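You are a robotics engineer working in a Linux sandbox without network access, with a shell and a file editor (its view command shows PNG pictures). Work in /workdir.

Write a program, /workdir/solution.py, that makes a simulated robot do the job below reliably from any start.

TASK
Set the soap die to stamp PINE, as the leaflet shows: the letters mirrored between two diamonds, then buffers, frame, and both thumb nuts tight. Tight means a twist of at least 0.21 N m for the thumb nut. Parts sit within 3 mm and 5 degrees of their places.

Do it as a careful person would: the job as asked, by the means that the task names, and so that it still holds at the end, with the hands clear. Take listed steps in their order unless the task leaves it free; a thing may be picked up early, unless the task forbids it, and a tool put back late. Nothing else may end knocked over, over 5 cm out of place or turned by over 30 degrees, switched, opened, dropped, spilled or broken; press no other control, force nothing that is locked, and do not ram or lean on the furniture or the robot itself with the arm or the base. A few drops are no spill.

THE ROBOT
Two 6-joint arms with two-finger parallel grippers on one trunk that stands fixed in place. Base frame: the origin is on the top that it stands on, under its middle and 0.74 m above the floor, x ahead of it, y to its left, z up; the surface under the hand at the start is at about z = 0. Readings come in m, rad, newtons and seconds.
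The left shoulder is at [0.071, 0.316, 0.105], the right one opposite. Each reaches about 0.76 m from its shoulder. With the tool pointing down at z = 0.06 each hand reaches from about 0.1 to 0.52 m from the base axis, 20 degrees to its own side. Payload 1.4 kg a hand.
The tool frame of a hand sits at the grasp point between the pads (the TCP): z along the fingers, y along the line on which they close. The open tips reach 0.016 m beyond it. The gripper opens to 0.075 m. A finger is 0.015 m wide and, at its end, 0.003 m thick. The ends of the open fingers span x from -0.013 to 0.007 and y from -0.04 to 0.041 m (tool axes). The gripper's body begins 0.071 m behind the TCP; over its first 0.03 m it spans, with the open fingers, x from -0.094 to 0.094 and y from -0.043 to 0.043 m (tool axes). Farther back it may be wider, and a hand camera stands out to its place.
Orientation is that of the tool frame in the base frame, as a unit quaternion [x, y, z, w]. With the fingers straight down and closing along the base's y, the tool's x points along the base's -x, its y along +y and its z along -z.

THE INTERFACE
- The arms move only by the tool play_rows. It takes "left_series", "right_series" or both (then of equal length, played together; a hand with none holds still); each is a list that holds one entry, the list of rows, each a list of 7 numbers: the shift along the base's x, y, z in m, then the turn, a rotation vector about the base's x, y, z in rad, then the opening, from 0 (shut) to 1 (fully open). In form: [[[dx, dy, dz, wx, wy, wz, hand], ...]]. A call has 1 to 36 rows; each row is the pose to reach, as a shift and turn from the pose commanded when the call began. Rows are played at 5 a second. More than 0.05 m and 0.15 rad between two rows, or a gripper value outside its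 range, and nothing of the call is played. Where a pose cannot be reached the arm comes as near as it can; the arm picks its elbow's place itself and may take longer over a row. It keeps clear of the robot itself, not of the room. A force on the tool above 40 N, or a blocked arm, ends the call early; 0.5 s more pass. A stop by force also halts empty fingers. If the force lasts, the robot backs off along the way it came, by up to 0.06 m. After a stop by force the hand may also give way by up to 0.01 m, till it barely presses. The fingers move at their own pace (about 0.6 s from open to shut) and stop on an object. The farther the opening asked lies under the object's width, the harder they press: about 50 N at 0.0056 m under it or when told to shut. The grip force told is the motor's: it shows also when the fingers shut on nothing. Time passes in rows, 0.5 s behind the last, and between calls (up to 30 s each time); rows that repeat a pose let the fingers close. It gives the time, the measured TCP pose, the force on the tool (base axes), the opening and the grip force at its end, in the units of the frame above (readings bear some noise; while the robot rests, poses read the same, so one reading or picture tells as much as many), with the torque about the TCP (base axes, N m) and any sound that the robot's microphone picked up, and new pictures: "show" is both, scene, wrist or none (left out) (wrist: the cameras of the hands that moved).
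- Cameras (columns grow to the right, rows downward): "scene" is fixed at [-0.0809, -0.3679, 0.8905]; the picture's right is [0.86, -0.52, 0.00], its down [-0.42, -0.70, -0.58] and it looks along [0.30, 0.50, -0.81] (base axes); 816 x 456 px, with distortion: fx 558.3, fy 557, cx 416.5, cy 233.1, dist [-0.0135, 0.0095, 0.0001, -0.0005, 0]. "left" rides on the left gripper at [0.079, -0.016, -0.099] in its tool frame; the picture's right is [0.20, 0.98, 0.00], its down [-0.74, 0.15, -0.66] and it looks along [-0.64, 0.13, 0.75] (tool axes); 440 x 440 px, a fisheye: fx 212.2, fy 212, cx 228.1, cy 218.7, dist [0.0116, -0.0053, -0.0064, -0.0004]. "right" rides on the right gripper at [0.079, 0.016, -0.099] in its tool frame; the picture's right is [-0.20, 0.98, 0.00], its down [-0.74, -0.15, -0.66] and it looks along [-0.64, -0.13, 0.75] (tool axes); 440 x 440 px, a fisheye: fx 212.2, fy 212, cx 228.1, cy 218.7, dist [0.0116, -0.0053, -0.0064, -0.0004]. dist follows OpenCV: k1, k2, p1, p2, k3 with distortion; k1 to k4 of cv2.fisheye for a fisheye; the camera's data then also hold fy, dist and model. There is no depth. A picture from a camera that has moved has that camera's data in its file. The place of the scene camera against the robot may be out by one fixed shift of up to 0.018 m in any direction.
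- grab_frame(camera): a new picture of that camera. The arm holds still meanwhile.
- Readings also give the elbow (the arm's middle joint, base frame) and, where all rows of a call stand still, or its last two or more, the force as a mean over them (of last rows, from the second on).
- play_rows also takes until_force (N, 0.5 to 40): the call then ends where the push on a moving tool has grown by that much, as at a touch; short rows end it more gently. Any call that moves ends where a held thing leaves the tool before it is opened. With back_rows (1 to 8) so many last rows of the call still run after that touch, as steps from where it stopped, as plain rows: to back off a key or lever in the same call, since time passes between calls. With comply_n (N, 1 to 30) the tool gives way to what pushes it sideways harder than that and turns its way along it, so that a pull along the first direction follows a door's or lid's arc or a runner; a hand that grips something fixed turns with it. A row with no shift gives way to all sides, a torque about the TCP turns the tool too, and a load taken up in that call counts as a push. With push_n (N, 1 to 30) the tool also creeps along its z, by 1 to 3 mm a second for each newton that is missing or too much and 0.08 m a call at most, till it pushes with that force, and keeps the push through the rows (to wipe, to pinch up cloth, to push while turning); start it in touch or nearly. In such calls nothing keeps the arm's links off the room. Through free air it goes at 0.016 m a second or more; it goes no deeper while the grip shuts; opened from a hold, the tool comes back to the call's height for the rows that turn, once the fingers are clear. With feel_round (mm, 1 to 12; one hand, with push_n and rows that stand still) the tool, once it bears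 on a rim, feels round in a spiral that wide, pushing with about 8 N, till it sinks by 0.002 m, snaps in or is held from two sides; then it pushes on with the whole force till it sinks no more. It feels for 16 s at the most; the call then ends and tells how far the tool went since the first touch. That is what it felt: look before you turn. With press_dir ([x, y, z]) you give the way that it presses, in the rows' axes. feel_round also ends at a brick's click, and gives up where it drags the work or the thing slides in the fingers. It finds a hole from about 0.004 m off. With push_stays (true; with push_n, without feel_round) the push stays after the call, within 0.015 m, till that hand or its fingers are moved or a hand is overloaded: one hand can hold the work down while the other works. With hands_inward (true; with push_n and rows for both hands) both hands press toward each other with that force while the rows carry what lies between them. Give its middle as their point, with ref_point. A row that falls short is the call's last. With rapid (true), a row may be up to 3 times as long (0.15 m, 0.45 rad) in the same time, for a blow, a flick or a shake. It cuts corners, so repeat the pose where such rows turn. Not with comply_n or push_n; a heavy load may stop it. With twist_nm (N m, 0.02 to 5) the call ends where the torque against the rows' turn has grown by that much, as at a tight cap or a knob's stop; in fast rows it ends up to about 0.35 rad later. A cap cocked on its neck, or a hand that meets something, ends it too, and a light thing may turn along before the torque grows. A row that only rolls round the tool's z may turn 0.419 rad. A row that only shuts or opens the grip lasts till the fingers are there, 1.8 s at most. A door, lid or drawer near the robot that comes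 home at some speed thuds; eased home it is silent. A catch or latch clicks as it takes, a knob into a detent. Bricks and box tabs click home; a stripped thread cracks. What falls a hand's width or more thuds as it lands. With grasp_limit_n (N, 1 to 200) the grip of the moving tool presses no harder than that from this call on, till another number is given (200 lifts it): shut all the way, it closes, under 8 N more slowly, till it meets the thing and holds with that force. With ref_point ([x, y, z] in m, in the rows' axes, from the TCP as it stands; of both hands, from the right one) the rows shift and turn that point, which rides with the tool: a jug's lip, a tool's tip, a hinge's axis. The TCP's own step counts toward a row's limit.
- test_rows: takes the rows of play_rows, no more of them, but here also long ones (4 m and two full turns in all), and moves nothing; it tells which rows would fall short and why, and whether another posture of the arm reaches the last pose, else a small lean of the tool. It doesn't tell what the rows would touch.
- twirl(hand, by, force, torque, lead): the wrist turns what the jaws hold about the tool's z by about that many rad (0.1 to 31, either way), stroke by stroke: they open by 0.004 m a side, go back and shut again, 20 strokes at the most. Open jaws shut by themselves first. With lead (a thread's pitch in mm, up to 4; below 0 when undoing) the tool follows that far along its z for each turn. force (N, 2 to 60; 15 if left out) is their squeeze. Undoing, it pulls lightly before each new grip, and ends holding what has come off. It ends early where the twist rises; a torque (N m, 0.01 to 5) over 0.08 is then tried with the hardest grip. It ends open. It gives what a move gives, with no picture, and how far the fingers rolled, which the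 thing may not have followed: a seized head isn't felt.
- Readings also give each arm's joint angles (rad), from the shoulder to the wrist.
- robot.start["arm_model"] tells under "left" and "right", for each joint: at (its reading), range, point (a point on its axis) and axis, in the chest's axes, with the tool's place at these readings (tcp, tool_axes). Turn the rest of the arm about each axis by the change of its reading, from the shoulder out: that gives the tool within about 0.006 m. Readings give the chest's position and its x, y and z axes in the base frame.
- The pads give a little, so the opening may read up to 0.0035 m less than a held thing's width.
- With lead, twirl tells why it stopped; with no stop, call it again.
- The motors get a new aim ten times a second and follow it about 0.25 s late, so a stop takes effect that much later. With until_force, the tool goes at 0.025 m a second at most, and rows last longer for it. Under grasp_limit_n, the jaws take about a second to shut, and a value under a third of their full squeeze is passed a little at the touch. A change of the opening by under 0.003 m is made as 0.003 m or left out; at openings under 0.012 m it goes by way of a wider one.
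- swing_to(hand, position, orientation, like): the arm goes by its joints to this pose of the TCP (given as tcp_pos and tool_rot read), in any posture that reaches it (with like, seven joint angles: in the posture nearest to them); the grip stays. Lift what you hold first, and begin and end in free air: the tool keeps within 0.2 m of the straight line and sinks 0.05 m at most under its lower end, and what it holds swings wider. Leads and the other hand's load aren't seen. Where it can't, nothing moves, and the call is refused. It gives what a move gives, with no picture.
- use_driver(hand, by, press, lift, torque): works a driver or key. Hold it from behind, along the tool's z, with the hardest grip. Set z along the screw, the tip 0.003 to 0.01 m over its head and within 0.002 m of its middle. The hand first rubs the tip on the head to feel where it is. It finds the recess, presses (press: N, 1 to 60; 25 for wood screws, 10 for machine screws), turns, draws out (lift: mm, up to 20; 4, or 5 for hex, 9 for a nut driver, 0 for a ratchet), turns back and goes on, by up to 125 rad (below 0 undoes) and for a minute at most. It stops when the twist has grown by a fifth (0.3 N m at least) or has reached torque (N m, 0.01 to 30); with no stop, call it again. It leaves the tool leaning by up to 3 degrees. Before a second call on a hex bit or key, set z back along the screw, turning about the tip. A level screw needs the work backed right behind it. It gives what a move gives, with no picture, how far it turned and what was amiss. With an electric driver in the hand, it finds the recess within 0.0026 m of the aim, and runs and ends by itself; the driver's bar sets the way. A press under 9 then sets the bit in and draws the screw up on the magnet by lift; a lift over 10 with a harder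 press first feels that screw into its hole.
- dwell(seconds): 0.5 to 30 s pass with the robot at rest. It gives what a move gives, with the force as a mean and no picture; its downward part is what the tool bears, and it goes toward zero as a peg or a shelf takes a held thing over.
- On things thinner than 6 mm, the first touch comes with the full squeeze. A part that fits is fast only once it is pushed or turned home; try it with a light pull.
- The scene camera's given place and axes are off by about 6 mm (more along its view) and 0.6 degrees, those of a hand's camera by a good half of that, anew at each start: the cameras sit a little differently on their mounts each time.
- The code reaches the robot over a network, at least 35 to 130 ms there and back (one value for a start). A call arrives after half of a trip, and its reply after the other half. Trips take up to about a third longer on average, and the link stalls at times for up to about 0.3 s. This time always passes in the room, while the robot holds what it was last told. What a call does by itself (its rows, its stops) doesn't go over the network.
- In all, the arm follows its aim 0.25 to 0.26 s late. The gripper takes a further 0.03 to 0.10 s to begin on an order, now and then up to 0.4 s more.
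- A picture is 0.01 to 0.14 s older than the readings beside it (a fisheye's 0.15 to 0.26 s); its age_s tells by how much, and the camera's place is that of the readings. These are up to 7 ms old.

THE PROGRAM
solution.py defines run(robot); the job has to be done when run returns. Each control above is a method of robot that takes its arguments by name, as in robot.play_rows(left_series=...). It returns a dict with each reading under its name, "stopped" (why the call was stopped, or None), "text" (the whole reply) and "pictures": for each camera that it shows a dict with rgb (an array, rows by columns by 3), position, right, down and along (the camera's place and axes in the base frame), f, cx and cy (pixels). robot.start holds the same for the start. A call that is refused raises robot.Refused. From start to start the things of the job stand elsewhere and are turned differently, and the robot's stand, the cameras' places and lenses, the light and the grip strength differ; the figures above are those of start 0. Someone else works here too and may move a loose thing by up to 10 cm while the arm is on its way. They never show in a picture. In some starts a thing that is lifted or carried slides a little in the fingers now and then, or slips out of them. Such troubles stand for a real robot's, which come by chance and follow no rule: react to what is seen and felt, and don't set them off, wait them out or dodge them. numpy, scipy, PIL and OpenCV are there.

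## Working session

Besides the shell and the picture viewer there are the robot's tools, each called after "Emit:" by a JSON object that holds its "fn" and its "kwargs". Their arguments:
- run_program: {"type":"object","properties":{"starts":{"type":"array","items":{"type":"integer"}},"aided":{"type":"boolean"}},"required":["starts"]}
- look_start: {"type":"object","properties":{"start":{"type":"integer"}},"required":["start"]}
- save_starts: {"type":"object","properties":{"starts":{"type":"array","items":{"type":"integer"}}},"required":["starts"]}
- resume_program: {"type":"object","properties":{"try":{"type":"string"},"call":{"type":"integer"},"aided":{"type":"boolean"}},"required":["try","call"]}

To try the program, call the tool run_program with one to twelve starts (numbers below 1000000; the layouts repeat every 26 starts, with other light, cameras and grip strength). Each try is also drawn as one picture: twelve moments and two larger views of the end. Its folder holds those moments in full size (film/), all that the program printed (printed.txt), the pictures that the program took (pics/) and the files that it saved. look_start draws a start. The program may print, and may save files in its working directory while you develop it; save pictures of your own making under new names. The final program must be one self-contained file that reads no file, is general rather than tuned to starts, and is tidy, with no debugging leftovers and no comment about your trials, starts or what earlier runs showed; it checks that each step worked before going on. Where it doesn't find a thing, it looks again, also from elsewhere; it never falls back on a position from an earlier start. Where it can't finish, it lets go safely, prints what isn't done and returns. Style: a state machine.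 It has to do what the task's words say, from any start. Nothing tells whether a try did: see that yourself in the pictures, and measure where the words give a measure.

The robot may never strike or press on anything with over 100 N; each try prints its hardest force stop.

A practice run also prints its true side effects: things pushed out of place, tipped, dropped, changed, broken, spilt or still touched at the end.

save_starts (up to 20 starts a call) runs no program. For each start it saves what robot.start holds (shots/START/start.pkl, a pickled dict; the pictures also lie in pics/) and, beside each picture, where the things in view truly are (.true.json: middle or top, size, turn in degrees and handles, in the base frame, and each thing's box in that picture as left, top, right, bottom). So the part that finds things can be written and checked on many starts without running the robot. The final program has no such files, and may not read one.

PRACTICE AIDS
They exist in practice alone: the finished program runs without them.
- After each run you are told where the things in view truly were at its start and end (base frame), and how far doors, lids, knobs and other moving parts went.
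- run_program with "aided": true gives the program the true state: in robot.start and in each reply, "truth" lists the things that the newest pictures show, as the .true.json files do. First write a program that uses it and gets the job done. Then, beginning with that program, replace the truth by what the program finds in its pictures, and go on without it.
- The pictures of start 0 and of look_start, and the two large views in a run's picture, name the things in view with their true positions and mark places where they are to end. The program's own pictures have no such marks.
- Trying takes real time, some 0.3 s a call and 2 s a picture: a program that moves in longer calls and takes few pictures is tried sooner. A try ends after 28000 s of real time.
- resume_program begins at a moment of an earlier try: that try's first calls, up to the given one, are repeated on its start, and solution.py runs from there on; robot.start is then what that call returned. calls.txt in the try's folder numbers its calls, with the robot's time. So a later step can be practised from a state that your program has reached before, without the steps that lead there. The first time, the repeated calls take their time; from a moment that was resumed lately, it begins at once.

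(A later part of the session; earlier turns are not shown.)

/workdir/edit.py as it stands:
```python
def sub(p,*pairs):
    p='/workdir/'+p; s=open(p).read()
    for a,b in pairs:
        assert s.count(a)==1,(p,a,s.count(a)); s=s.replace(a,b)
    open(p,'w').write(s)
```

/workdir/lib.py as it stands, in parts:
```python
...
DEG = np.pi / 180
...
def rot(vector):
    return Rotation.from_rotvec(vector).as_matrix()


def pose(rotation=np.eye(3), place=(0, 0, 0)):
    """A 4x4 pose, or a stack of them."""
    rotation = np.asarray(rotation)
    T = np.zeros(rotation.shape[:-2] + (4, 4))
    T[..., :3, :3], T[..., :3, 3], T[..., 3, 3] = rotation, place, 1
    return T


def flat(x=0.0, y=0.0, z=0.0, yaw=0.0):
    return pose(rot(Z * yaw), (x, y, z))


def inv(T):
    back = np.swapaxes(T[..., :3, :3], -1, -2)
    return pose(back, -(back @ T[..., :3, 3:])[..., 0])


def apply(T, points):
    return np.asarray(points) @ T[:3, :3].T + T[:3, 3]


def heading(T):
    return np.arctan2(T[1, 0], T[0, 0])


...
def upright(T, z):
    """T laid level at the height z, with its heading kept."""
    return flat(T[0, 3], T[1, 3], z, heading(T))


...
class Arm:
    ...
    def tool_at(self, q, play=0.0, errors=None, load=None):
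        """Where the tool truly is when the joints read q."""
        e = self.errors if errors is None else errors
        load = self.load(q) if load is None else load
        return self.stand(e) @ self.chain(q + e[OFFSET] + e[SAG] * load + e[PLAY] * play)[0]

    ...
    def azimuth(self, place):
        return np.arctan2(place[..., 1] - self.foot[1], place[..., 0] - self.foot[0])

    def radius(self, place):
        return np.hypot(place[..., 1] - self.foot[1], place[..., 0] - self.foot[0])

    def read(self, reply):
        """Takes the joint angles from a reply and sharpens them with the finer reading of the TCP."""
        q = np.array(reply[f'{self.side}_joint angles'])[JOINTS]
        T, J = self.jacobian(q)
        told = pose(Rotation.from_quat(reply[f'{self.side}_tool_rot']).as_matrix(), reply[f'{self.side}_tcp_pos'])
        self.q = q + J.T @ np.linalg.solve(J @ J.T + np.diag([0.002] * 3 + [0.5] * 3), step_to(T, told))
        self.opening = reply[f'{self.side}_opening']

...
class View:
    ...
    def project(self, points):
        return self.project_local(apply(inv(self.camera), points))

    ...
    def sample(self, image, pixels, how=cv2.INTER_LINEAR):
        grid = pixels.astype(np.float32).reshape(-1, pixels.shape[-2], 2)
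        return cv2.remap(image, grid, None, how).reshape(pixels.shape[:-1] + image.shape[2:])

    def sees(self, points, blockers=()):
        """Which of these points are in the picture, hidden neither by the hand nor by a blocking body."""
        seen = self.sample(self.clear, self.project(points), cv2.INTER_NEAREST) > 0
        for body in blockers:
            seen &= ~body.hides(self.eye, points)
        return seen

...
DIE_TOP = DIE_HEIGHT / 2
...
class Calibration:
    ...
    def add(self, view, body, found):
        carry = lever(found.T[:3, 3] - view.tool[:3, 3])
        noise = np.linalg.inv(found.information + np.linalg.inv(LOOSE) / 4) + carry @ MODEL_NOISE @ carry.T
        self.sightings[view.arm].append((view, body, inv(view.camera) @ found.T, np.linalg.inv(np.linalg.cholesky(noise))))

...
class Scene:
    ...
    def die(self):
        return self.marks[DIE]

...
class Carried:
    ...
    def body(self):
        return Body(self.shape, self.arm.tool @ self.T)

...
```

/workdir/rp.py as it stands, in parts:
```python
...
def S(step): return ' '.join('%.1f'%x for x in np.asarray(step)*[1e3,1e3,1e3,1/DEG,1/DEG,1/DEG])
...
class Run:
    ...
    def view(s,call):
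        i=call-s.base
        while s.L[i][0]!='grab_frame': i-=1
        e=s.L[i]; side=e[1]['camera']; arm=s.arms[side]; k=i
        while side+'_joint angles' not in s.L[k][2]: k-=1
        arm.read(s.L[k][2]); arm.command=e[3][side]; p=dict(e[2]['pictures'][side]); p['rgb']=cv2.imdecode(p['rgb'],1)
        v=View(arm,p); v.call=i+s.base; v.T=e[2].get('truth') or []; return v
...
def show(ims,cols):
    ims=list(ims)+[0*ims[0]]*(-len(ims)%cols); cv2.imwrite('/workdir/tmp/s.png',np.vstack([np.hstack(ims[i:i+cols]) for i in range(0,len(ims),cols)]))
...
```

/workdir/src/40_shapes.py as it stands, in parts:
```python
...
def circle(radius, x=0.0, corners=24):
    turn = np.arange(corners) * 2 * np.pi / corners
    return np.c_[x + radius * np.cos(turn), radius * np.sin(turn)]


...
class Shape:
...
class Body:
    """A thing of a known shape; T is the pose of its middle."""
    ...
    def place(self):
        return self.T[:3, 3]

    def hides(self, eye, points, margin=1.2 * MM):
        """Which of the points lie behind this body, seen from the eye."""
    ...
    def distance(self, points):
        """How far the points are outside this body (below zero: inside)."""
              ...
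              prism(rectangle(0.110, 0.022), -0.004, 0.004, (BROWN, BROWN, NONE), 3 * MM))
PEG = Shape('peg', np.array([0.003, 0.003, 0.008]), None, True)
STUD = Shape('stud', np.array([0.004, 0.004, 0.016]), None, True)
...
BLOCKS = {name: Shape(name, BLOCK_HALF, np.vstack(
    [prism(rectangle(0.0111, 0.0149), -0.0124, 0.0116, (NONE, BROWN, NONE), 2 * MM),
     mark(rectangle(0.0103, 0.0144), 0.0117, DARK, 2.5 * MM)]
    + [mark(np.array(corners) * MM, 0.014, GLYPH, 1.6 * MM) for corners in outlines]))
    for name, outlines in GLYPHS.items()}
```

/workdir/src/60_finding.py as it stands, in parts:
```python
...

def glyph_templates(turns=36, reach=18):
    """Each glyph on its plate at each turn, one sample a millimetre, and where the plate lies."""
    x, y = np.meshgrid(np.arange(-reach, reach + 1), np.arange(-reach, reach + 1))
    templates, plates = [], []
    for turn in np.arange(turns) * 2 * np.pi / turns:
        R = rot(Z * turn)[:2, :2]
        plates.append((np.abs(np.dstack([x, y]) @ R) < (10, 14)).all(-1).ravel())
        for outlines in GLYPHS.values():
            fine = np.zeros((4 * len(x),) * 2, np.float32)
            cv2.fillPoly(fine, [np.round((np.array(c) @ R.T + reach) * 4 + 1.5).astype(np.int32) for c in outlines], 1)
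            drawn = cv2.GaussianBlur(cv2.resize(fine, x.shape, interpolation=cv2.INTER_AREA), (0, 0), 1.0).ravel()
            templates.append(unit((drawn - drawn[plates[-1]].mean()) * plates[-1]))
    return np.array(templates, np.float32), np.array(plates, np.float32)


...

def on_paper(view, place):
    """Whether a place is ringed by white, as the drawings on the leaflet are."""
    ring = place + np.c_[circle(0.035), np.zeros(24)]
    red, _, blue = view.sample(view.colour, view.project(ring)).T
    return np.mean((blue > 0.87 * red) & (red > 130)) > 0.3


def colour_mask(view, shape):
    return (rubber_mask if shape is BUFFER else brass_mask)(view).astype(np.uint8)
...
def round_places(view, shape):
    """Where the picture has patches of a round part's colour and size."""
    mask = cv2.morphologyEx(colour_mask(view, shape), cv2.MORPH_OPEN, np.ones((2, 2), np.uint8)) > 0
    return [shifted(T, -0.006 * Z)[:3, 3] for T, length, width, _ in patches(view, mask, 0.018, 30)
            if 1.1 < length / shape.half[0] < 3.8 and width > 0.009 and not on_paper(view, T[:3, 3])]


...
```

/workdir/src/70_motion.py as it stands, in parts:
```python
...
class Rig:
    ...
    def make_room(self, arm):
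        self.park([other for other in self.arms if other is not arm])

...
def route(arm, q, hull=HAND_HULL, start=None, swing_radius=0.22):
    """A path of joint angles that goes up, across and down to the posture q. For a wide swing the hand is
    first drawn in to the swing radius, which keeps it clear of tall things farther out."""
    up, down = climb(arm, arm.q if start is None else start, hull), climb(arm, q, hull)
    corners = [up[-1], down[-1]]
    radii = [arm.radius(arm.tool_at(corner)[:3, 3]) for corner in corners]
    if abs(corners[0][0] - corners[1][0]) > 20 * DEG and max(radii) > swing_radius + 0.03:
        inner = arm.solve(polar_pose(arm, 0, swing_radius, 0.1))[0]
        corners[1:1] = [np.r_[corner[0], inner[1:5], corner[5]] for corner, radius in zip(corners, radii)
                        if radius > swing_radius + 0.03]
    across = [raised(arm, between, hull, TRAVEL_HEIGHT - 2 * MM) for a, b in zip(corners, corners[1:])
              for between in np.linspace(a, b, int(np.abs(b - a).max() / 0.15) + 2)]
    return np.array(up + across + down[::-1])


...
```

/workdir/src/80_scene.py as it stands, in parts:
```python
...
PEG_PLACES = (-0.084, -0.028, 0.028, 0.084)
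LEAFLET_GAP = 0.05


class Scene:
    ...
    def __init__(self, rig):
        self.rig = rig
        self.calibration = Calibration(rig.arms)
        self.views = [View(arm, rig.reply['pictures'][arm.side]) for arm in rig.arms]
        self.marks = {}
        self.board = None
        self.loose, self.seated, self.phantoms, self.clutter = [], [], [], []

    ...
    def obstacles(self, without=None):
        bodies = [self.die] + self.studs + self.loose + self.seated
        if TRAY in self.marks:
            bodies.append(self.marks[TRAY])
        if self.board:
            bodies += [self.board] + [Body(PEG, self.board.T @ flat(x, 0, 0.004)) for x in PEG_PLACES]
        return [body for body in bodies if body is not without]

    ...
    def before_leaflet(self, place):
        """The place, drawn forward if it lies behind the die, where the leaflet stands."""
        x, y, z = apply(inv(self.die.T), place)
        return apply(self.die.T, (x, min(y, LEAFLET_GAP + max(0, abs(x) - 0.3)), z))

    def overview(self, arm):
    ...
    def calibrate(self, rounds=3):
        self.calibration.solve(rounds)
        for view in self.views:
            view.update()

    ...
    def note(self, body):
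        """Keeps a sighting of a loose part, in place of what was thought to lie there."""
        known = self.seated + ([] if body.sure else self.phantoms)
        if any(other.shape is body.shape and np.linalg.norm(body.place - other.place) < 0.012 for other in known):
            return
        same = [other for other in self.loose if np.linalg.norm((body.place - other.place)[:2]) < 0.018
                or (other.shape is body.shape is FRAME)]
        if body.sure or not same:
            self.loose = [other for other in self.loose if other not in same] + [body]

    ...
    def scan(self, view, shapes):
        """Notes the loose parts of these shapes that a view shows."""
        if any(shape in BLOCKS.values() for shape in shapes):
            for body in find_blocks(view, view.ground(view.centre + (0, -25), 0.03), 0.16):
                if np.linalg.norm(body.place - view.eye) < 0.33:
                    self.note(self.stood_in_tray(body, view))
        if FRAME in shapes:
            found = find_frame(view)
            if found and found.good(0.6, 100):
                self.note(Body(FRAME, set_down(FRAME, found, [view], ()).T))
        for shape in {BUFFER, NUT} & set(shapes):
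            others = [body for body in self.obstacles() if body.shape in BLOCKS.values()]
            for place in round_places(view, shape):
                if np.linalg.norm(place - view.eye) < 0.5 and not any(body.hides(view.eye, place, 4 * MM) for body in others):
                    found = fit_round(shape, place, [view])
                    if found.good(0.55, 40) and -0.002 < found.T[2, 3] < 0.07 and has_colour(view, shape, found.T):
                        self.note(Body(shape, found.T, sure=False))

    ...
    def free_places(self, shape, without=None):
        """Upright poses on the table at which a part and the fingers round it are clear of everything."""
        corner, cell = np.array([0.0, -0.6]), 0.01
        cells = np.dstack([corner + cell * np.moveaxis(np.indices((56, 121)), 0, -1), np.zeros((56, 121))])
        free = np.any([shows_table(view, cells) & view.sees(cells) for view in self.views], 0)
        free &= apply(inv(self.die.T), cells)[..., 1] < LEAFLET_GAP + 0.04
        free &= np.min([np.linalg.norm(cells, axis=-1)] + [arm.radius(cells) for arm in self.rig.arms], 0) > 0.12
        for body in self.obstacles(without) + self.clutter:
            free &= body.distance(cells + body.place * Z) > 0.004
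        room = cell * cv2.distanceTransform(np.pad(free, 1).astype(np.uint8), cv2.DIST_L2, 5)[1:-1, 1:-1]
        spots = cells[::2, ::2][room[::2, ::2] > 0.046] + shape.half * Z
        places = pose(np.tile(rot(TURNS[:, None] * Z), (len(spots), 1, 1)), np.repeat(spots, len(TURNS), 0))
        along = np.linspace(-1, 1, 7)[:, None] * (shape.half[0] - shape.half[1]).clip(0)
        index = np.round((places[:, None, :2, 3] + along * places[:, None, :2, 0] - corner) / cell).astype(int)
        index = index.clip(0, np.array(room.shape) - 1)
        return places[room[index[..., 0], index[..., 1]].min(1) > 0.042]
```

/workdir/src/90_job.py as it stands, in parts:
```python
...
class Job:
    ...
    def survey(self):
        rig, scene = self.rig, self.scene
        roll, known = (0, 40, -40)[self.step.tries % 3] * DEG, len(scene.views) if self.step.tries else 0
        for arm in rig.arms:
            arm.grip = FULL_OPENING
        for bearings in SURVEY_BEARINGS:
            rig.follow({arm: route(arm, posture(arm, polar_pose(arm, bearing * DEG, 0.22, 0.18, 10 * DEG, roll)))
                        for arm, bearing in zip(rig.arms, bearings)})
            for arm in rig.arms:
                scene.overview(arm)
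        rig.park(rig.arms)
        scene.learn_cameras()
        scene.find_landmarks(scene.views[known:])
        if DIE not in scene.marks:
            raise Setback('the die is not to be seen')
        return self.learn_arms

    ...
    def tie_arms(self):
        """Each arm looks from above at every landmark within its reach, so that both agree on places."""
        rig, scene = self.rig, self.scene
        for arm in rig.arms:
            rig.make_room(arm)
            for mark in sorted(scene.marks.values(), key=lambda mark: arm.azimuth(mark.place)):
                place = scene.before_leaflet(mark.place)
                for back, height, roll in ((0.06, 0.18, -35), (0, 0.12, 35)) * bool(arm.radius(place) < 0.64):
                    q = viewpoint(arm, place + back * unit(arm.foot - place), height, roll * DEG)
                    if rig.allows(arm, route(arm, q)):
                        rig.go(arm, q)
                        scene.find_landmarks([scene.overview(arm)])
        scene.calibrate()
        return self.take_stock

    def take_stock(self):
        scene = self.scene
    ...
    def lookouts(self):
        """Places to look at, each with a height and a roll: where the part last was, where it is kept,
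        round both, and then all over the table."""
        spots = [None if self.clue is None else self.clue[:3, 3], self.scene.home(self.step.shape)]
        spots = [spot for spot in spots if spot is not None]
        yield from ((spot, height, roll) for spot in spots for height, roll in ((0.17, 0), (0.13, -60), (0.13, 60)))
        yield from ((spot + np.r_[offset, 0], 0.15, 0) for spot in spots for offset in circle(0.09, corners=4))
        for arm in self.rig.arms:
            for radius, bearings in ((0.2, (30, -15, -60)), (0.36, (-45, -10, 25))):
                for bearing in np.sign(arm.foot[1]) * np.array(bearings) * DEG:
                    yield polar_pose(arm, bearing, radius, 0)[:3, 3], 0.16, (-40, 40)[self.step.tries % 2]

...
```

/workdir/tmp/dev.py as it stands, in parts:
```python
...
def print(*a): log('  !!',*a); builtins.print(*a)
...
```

View /workdir/tmp/s.png

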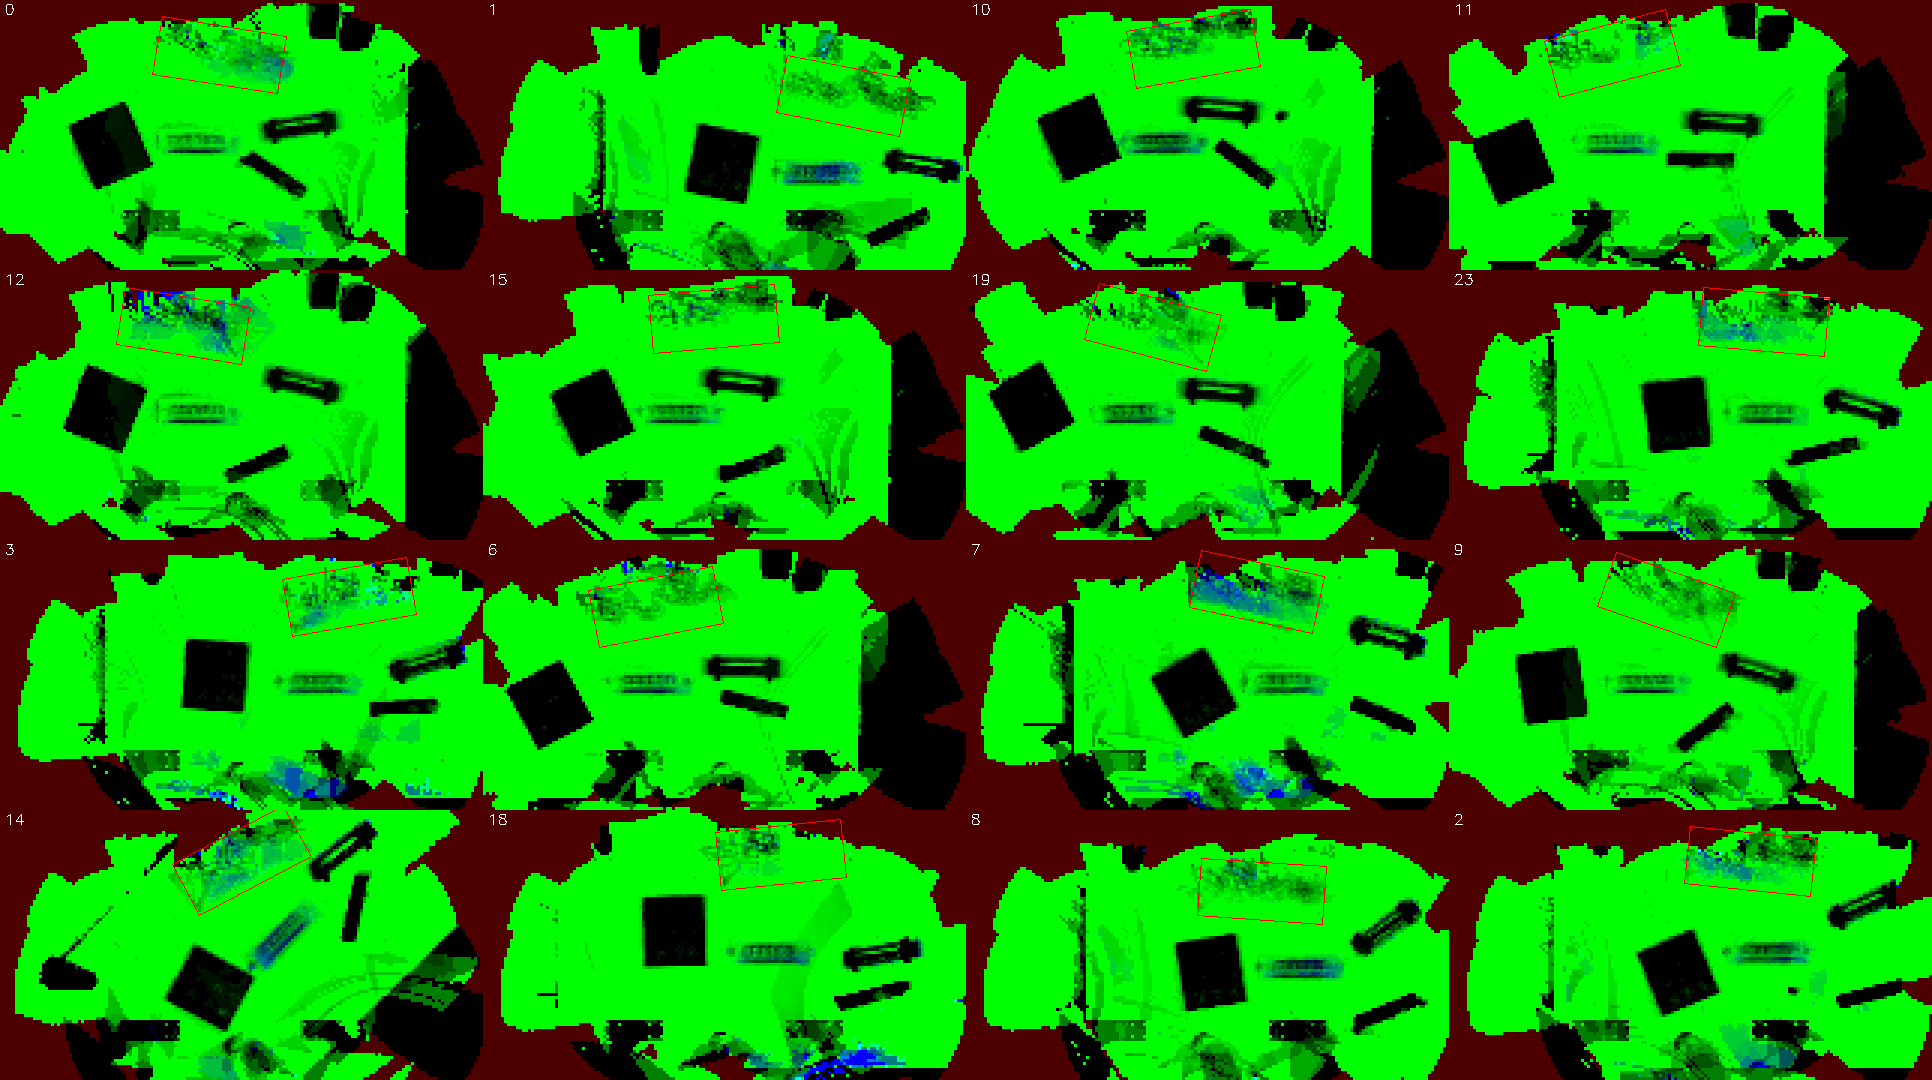

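```bash
cd /workdir && cat > tmp/f2.py <<'EOF'
from rp import *
import json,os
seen=set()
for name in sorted(glob.glob('runs/02[134]_*'))[::-1]:
    k=int(name.split('start')[1])
    if k in seen or not glob.glob(name+'/state_*'): continue
    seen.add(k); r=Run(name[5:]); D=inv(r.j.scene.die.T); T={}
    for e in r.L[:80]:
        for t in e[2].get('truth') or []: T.setdefault((t['name'],round(t['centre'][0],2),round(t['centre'][1],2)),t)
    o=''
    for t in T.values():
        if 'leaflet' in t['name']: P=apply(D@flat(*t['centre'][:2],0,t['yaw']*DEG),[(-.21,-.0965,0),(.21,-.0965,0)]); o=str((P[:,:2]*1e3).round().astype(int).tolist())
    f=[t for t in T.values() if 'die frame' in t['name']][0]; P=apply(D@flat(*f['centre'][:2],0,f['yaw']*DEG),[(-.118,.0,0),(0,0,0),(.118,0,0)])
    far=max(((apply(D,t['centre'])[:2]*1e3).round().astype(int).tolist() for t in T.values() if any(x in t['name'] for x in('block','nut','buffer'))),key=lambda p:p[1])
    a=r.arms['left']; i=[i for i,e in enumerate(r.L[:300]) if e[0]=='play_rows' and e[3]['tag']=='survey'][-1]; a.read(r.L[i][2])
    print(k,'leaflet foot',o,'frame',(P[:,:2]*1e3).round().astype(int).tolist(),'far part',far,'park lag',((r.L[i+1][3]['left']-a.q)/DEG).round(1)[:3])
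EOF
./py tmp/f2.py; ls runs/024_start7/pics | head -3; ./py -c "
from rp import *
r=Run('024_start7'); vs=[v for v in r.j.scene.views]
show([np.ascontiguousarray(vs[i].raw[...,::-1]) for i in (0,2,5)],3)"
```

```text
9 leaflet foot [[-161, 249], [237, 114]] frame [[259, 60], [372, 26], [485, -9]] far part [-264, 52] park lag [-0.3 -0.2 -0.4]
7 leaflet foot [[-309, 248], [102, 161]] frame [[223, 167], [337, 136], [451, 106]] far part [-274, 42] park lag [-0.  -0.3 -0.1]
6 leaflet foot [[-164, 113], [248, 195]] frame [[195, 44], [313, 42], [431, 41]] far part [-305, 2] park lag [-0.2 -0.1 -0.2]
3 leaflet foot [[-80, 152], [333, 225]] frame [[241, 22], [354, 55], [467, 88]] far part [-389, 82] park lag [-0.2 -0.1 -0.1]
23 leaflet foot [[-221, 221], [197, 185]] frame [[196, 40], [310, 8], [423, -25]] far part [-245, 56] park lag [-0.2 -0.5  0.1]
19 leaflet foot [[-156, 243], [249, 134]] frame [[172, 69], [289, 57], [407, 44]] far part [-311, 96] park lag [-0.  -0.5  0.1]
15 leaflet foot [[-83, 195], [335, 232]] frame [[89, 101], [206, 85], [323, 69]] far part [-257, 74] park lag [-0.7 -0.3 -0.1]
12 leaflet foot [[-265, 223], [150, 159]] frame [[239, 112], [354, 84], [469, 56]] far part [-329, 82] park lag [-0.3 -0.3 -0.1]
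11 leaflet foot [[-186, 147], [220, 255]] frame [[240, 64], [358, 55], [476, 47]] far part [-305, 11] park lag [-0.2 -0.2 -0.4]
10 leaflet foot [[-85, 179], [329, 252]] frame [[75, 106], [192, 96], [310, 86]] far part [-246, 87] park lag [-0.3 -0.2 -0.3]
1 leaflet foot [[-126, 198], [286, 119]] frame [[230, 37], [347, 16], [463, -4]] far part [-348, 97] park lag [-0.9  0.  -0.2]
0 leaflet foot [[-143, 226], [272, 160]] frame [[227, 27], [343, 46], [460, 64]] far part [-254, 61] park lag [-0.1  0.2 -0.7]
8 leaflet foot [[-329, 181], [90, 150]] frame [[188, 62], [284, 131], [380, 200]] far part [-237, 60] park lag [-0.3  0.2 -0.4]
5 leaflet foot [[-57, 232], [362, 194]] frame [[206, 125], [324, 129], [442, 132]] far part [-321, 5] park lag [-0.1 -0.  -0.2]
4 leaflet foot [[-278, 182], [126, 67]] frame [[228, 169], [325, 101], [422, 34]] far part [-359, -2] park lag [-0.1 -0.3 -0.2]
2 leaflet foot [[-260, 237], [158, 189]] frame [[215, 102], [323, 149], [432, 195]] far part [-256, 17] park lag [-0.1 -0.1  0.1]
18 leaflet foot [[-170, 216], [246, 272]] frame [[239, -10], [354, 12], [470, 34]] far part [-271, 135] park lag [-0.3 -0.2 -0.2]
14 leaflet foot [[-143, 233], [258, 108]] frame [[207, 51], [325, 38], [442, 25]] far part [-255, 113] park lag [ 0.1 -0.2 -0.7]
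13 leaflet foot [[-332, 214], [85, 163]] frame [[144, 134], [245, 195], [346, 256]] far part [-216, -15] park lag [-0.4 -0.3 -0. ]
000_left.json
000_left.png
000_right.json
```

View /workdir/tmp/s.png

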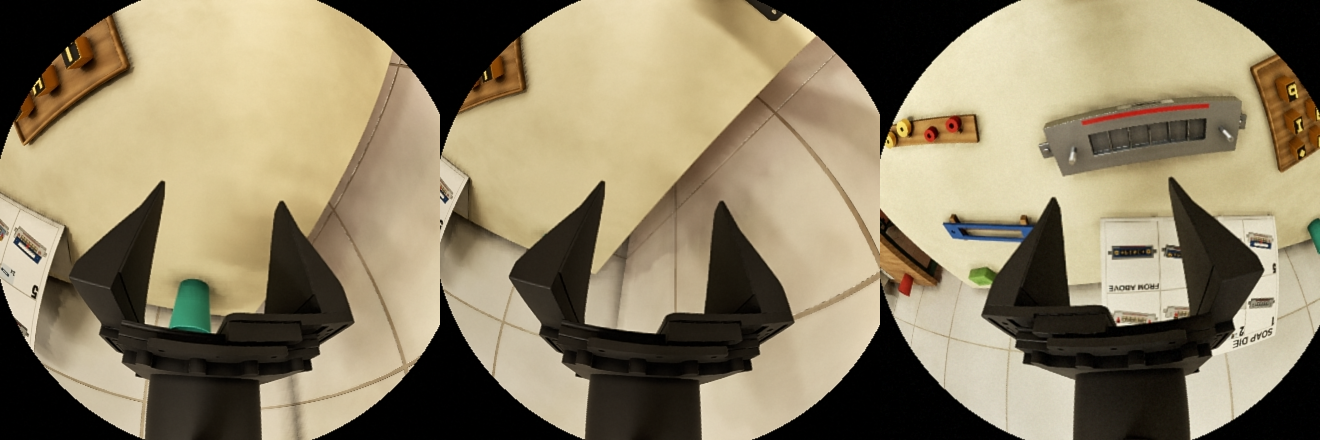

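```bash
cd /workdir && cat > tmp/f3.py <<'EOF'
from rp import *
import time
def find_leaflet(views,die):
    x,y=np.mgrid[-0.45:0.45:91j,0:0.4:41j]
    cells=apply(die,np.dstack([x,y,np.full_like(x,-DIE_TOP)]))
    tot,cnt=np.zeros(x.shape),np.full(x.shape,1e-3)
    for v in views:
        red,_,blue=np.moveaxis(v.sample(v.colour,v.project(cells)),-1,0)
        s=v.sees(cells)&(np.linalg.norm(cells-v.eye,axis=-1)<.6)&(red>100)&(red<250)
        tot+=s*np.clip(blue/(red+1),.65,.92); cnt+=s
    b=np.where(cnt>.5,tot/cnt,np.nan)
    u,w=np.mgrid[-.2:.2:21j,0.005:0.025:3j]; strip=np.c_[u.ravel(),w.ravel(),0*u.ravel()]
    P=np.mgrid[-.16:.161:.02,.08:.301:.005,-26:27:2].reshape(3,-1).T
    T=pose(rot(P[:,2:]*DEG*Z),P*[1,1,0])
    def at(s):
        p=s@np.swapaxes(T[:,:3,:3],1,2)+T[:,None,:3,3]; i=np.round((p[...,:2]-(-.45,0))/.01).astype(int).clip(0,(90,40)); return b[i[...,0],i[...,1]]
    score=np.nan_to_num(at(strip)-at(strip*[1,-1,1])).mean(1)
    k=np.argmax(score); return b,P[k],score[k],T[k]
seen=set(); ims=[]
for name in sorted(glob.glob('runs/02[34]_*'))[::-1]:
    k=int(name.split('start')[1])
    if k in seen or not glob.glob(name+'/state_*'): continue
    seen.add(k); r=(upgraded if '023' in name else Run)(name[5:]); sc=r.j.scene; t0=time.time()
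    b,P,s,T=find_leaflet(sc.views,sc.die.T)
    t=[t for e in r.L[:80] for t in e[2].get('truth') or [] if 'leaflet' in t['name']][0]
    L=inv(sc.die.T)@flat(*t['centre'][:2],DIE_TOP,t['yaw']*DEG)@flat(y=-.0965)
    print(k,'%.3f %.1fs'%(s,time.time()-t0),S(np.r_[(inv(L)@T)[:3,3],0,0,heading(inv(L)@T)]))
    im=cv2.resize((np.nan_to_num((b-.6)/.35)*255).astype(np.uint8).T[::-1],None,fx=4,fy=4,interpolation=cv2.INTER_NEAREST); im=cv2.cvtColor(im,cv2.COLOR_GRAY2BGR)
    for M,c in((L,(0,0,255)),(T,(0,255,0))):
        p=apply(M,[(-.21,0,0),(.21,0,0)]); cv2.polylines(im,[np.round(np.c_[(p[:,0]+.455)*400,(.405-p[:,1])*400]).astype(np.int32)],False,c,1)
    cv2.putText(im,str(k),(4,14),0,.5,(0,255,255),1); ims.append(im)
show(ims,5)
EOF
./py tmp/f3.py
```

```text
9 0.091 0.3s -1.0 8.9 0.0 0.0 0.0 -1.2
7 0.119 0.2s 0.2 15.9 0.0 0.0 0.0 -0.0
6 0.103 0.2s -20.8 10.3 0.0 0.0 0.0 -1.1
3 0.099 0.3s 15.2 8.8 0.0 0.0 0.0 -0.1
23 0.104 0.3s 11.0 13.1 0.0 0.0 0.0 -1.1
19 0.104 0.3s -9.3 9.4 0.0 0.0 0.0 -1.0
15 0.100 0.3s -4.8 12.1 0.0 0.0 0.0 0.9
12 0.125 0.3s -4.5 13.6 0.0 0.0 0.0 -1.3
11 0.110 0.3s -13.9 13.0 0.0 0.0 0.0 1.0
10 0.097 0.3s -0.4 9.6 0.0 0.0 0.0 -0.1
1 0.085 0.3s -1.3 6.4 0.0 0.0 0.0 -1.0
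0 0.114 0.3s -6.1 11.0 0.0 0.0 0.0 -1.0
8 0.099 0.2s 3.0 10.0 0.0 0.0 0.0 -0.0
5 0.103 0.2s 6.3 6.1 0.0 0.0 0.0 3.0
4 0.117 0.2s -4.2 10.2 0.0 0.0 0.0 -0.1
2 0.093 0.2s -3.0 9.6 0.0 0.0 0.0 -0.2
18 0.090 0.2s 10.3 11.8 0.0 0.0 0.0 2.0
14 0.081 0.3s 12.3 13.9 0.0 0.0 0.0 -1.3
13 0.106 0.3s -8.0 10.0 0.0 0.0 0.0 0.1
```

View /workdir/tmp/s.png

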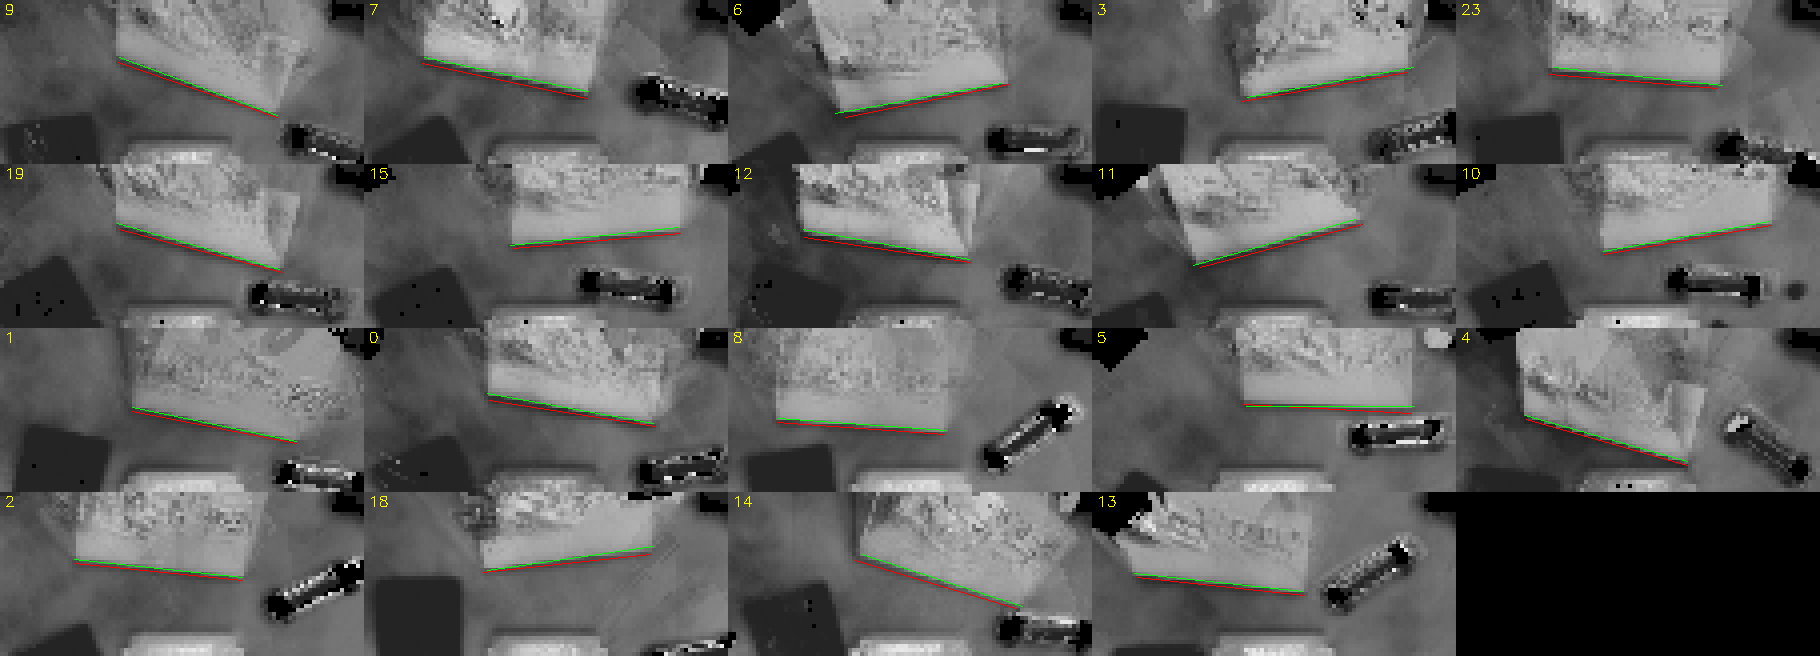

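```bash
cd /workdir && python3 - <<'EOF'
from edit import sub
sub('src/40_shapes.py',
("""PEG = Shape(""","""LEAFLET = Shape('leaflet', np.array([0.230, 0.100, 0.150]), None)
LEAFLET_LEAN = 20 * DEG
PEG = Shape("""))
sub('src/60_finding.py',
("""def glyph_templates(""","""def find_leaflet(views, die):
    \"\"\"The leaflet, from the line behind the die at which the table gives way to its bluer paper.\"\"\"
    corner, cell = np.array([-0.45, 0]), 0.01
    cells = apply(die, np.dstack([corner + cell * np.moveaxis(np.indices((91, 41)), 0, -1), np.full((91, 41), -DIE_TOP)]))
    red, _, blue = np.moveaxis([view.sample(view.colour, view.project(cells)) for view in views], -1, 0)
    seen = (red > 100) & (red < 250) & [view.sees(cells) & (np.linalg.norm(cells - view.eye, axis=-1) < 0.6) for view in views]
    blueness = np.ma.array(np.clip(blue / (red + 1), 0.65, 0.92), mask=~seen).mean(0).filled(np.nan)
    guesses = np.mgrid[-0.16:0.16:17j, 0.07:0.3:47j, -26:26:27j].reshape(3, -1).T
    feet = pose(rot(guesses[:, 2:] * DEG * Z), guesses * [1, 1, 0])
    strip = np.mgrid[-0.2:0.2:21j, 0.005:0.025:3j].reshape(2, -1)

    def along(strip):
        places = feet[:, :2, :2] @ strip + feet[:, :2, 3:] - corner[:, None]
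        return blueness[tuple(np.round(places[:, k] / cell).astype(int).clip(0, blueness.shape[k] - 1) for k in (0, 1))]

    foot = feet[np.argmax(np.nan_to_num(along(strip) - along(strip * [[1], [-1]])).mean(1))]
    leaning = die @ foot @ pose(rot(-LEAFLET_LEAN * X), (0, -0.015, -DIE_TOP))
    return Body(LEAFLET, leaning @ flat(0, *LEAFLET.half[1:]))


def glyph_templates("""),
('''def on_paper(view, place):
    """Whether a place is ringed by white, as the drawings on the leaflet are."""
    ring = place + np.c_[circle(0.035), np.zeros(24)]
    red, _, blue = view.sample(view.colour, view.project(ring)).T
    return np.mean((blue > 0.87 * red) & (red > 130)) > 0.3


''',''),
(" and width > 0.009 and not on_paper(view, T[:3, 3])]"," and width > 0.009]"))
sub('src/80_scene.py',
("LEAFLET_GAP = 0.05\n","LEAFLET_GAP = 0.065\n"),
("        self.board = None\n","        self.board = self.leaflet = None\n"),
("bodies = [self.die] + self.studs + self.loose + self.seated","bodies = [self.die, self.leaflet] + self.studs + self.loose + self.seated"),
('''        """The place, drawn forward if it lies behind the die, where the leaflet stands."""
        x, y, z = apply(inv(self.die.T), place)
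        return apply(self.die.T, (x, min(y, LEAFLET_GAP + max(0, abs(x) - 0.3)), z))
''','''        """The place, drawn forward if the hand could not be over it for the leaflet."""
        foot = upright(self.leaflet.T @ flat(0, *-LEAFLET.half[1:]), 0)
        x, y, z = apply(inv(foot), place)
        return apply(foot, (x, min(y, max(0, 2 * (abs(x) - LEAFLET.half[0] - LEAFLET_GAP)) - LEAFLET_GAP), z))
'''),
('''        known = self.seated + ([] if body.sure else self.phantoms)
        if any(other.shape is body.shape and np.linalg.norm(body.place - other.place) < 0.012 for other in known):
            return
''','''        known = self.seated + ([] if body.sure else self.phantoms)
        if any(other.shape is body.shape and np.linalg.norm(body.place - other.place) < 0.012 for other in known):
            return
        if self.leaflet.hides(self.die.place + 0.1 * Z, body.place):
            return
'''),
("""            others = [body for body in self.obstacles() if body.shape in BLOCKS.values()]
""","""            others = [self.leaflet] + [body for body in self.obstacles() if body.shape in BLOCKS.values()]
"""),
("""        free &= apply(inv(self.die.T), cells)[..., 1] < LEAFLET_GAP + 0.04
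""","""        free &= (self.leaflet.distance(cells) > 0.04) & ~self.leaflet.hides(self.die.place, cells)
"""),
("""        for body in self.obstacles(without) + self.clutter:
            free &= body.distance(cells + body.place * Z) > 0.004
""","""        for body in self.obstacles(without) + self.clutter:
            free &= body.distance(cells + min(body.place[2], 0.03) * Z) > 0.004
"""))
sub('src/90_job.py',
("""        rig, scene = self.rig, self.scene
        for arm in rig.arms:
            rig.make_room(arm)
""","""        rig, scene = self.rig, self.scene
        scene.leaflet = find_leaflet(scene.views, scene.die.T)
        for arm in rig.arms:
            rig.make_room(arm)
"""),
("""        scene.calibrate()
        return self.take_stock
""","""        scene.calibrate()
        scene.leaflet = find_leaflet(scene.views, scene.die.T)
        return self.take_stock
"""),
("for radius, bearings in ((0.2, (30, -15, -60)), (0.36, (-45, -10, 25))):","for radius, bearings in ((0.2, (25, -15, -60)), (0.36, (-45, -15, 10))):"))
sub('src/70_motion.py',
("""    radii = [arm.radius(arm.tool_at(corner)[:3, 3]) for corner in corners]
    if abs(corners[0][0] - corners[1][0]) > 20 * DEG and max(radii) > swing_radius + 0.03:
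""","""    ends = arm.tool_at(np.array(corners))[:, :3, 3]
    radii = arm.radius(ends)
    if np.ptp(arm.azimuth(ends)) > 12 * DEG and max(radii) > swing_radius + 0.03:
"""))
EOF
python3 build.py; grep -n "" runs/024_start9/log.txt | sed -n '/N in pock plan/,/FAILED/p' | cut -c1-150 | head -36
```

```text
39:161 254s N in pock plan left final cost 3.4 lean 7 x 2 [234,504,19]->[321,162,26] j6 -111 -50
40:166 262s N in pock reach -0.6 0.3 -0.2 -0.2 0.2 0.2 0.83/120 moved 1.6 -0.5 0.0 0.0 -0.0 -0.4
41:169 266s N in pock grasp held 0.3 0.0 -0.2 0.0 0.1 0.0 0.73/120 open 0.0293 F 60.3
42:     held 170 0.3 0.0 -0.2 0.0 0.5 0.0 0.71/109 | slid 1.1 0.0 -1.4 -0.0 0.3 0.0 0.71/109 px 0.1  tz -0 tilt 0
43:     held 172 0.3 0.1 -0.3 -0.0 0.1 -0.1 0.70/109 | slid 0.8 0.0 -1.2 0.0 -0.3 -0.1 0.70/109 px 0.2  tz 0 tilt 1
44:     held 174 0.3 0.1 -0.3 0.0 0.0 -0.0 0.67/109 | slid 0.8 0.0 -1.1 0.0 -0.1 -0.0 0.68/109 px 0.2  tz 1 tilt 1
45:174 273s N in pock aim miss 0.8 0.9 12.5 -0.4 0.0 0.2
46:   dab 10.5 -1.2 7.3 -0.2 -0.2 0.1 rim 8 Fz 1.1
47:     held 180 0.5 0.2 -0.5 -0.0 0.2 0.0 0.71/109 | slid 0.6 0.2 -0.7 -0.0 0.4 0.0 0.71/109 px 0.1  tz 0 tilt 0
48:180 282s N in pock feel_height -0.2 drift 0.3 -0.8 0.0 -0.0 -0.0 0.0
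49:   dab 0.5 -0.2 5.4 -0.4 -0.2 0.2 rim 8 Fz 1.1
50:   dab 0.4 -0.5 5.4 -0.7 -0.5 -0.0 rim 8 Fz 1.6
51:     held 190 0.5 0.1 -0.5 -0.1 0.4 0.0 0.65/109 | slid 2.7 0.0 -2.4 -0.1 3.3 0.0 0.69/109 px 0.1  tz -0 tilt 1
52:   dab -0.4 -0.4 4.9 -0.6 -0.4 -0.1 rim 8 Fz 0.6
53:   dab 0.2 0.2 5.4 -0.8 -0.6 0.2 rim 8 Fz 1.6
54:     held 201 0.3 0.1 -0.5 -0.0 -0.2 0.1 0.70/105 | slid 0.1 0.2 -0.3 -0.1 -0.4 0.1 0.71/110 px 0.1  tz -0 tilt 2
55:   dab -0.8 2.0 8.0 -0.6 -0.3 -0.0 rim 8 Fz 2.9
56:   dab -0.6 0.7 7.8 -0.2 -0.5 -0.1 rim 8 Fz 2.2
57:     held 211 0.6 0.2 -0.6 0.1 0.5 -0.1 0.62/109 | slid 2.1 0.1 -2.1 -0.0 2.2 -0.0 0.71/109 px 0.7  tz -0 tilt 1
58:   dab -0.6 -0.3 5.5 -0.1 -0.3 -0.1 rim 8 Fz 0.3
59:   dab 0.7 -0.3 5.7 -0.1 -0.3 0.1 rim 8 Fz 0.4
60:     held 220 0.3 0.2 -0.6 -0.2 -0.1 0.0 0.73/109 | slid 1.0 0.1 -1.5 -0.2 -0.1 0.0 0.73/109 px 0.3  tz 0 tilt 1
61:   dab -0.9 -1.4 6.6 0.3 -0.6 -0.2 rim 8 Fz -1.2
62:   dab 0.7 -0.2 5.7 -0.3 -0.1 0.0 rim 8 Fz -0.2
63:     held 230 0.3 0.1 -0.5 0.0 -0.2 -0.0 0.71/105 | slid 0.2 0.1 -0.5 0.0 -0.6 0.0 0.72/109 px 0.1  tz -0 tilt 0
64:   dab -1.7 -0.1 5.6 -0.5 -0.3 0.2 rim 8 Fz 0.0
65:   dab -0.2 -3.4 6.6 -0.4 -0.4 -0.2 rim 8 Fz 2.5
66:     held 240 0.4 0.2 -0.6 0.0 0.1 -0.1 0.76/109 | slid 0.8 0.1 -1.2 0.0 -0.0 -0.1 0.76/109 px 0.2  tz -0 tilt 1
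67:  !! N in pocket 3: the part does not go in
68:240 377s N in pock insert FAILED 0.73/120 off -0.7 0.8 -0.1 0.0 -0.0 0.3
73:251 391s N in pock plan left final cost 0.6 lean -0 x 0 [222,159,14]->[321,162,26] j6 -1 -53
74:256 398s N in pock reach -0.4 0.4 0.2 0.3 0.1 -0.2 0.81/140 moved 0.8 -0.2 -0.1 -0.1 -0.2 0.4
75:259 402s N in pock grasp held -0.9 0.0 0.1 0.0 -0.1 0.0 0.78/140 open 0.0293 F 59.9
76:     held 260 -1.0 0.1 0.1 -0.1 -0.2 0.1 0.74/107 | slid -0.8 0.1 -0.3 -0.1 -0.4 0.1 0.75/107 px 0.3  tz -1 tilt 0
77:     held 262 -0.8 -0.1 0.1 -0.1 0.4 0.1 0.64/108 | slid -0.1 -0.2 -0.6 -0.0 1.4 0.0 0.66/108 px 0.2  tz 0 tilt 1
78:     held 264 -0.9 0.1 0.1 -0.1 0.2 0.1 0.65/107 | slid 1.3 -0.0 -2.3 -0.1 2.2 0.0 0.69/108 px 0.1  tz 0 tilt 1
```

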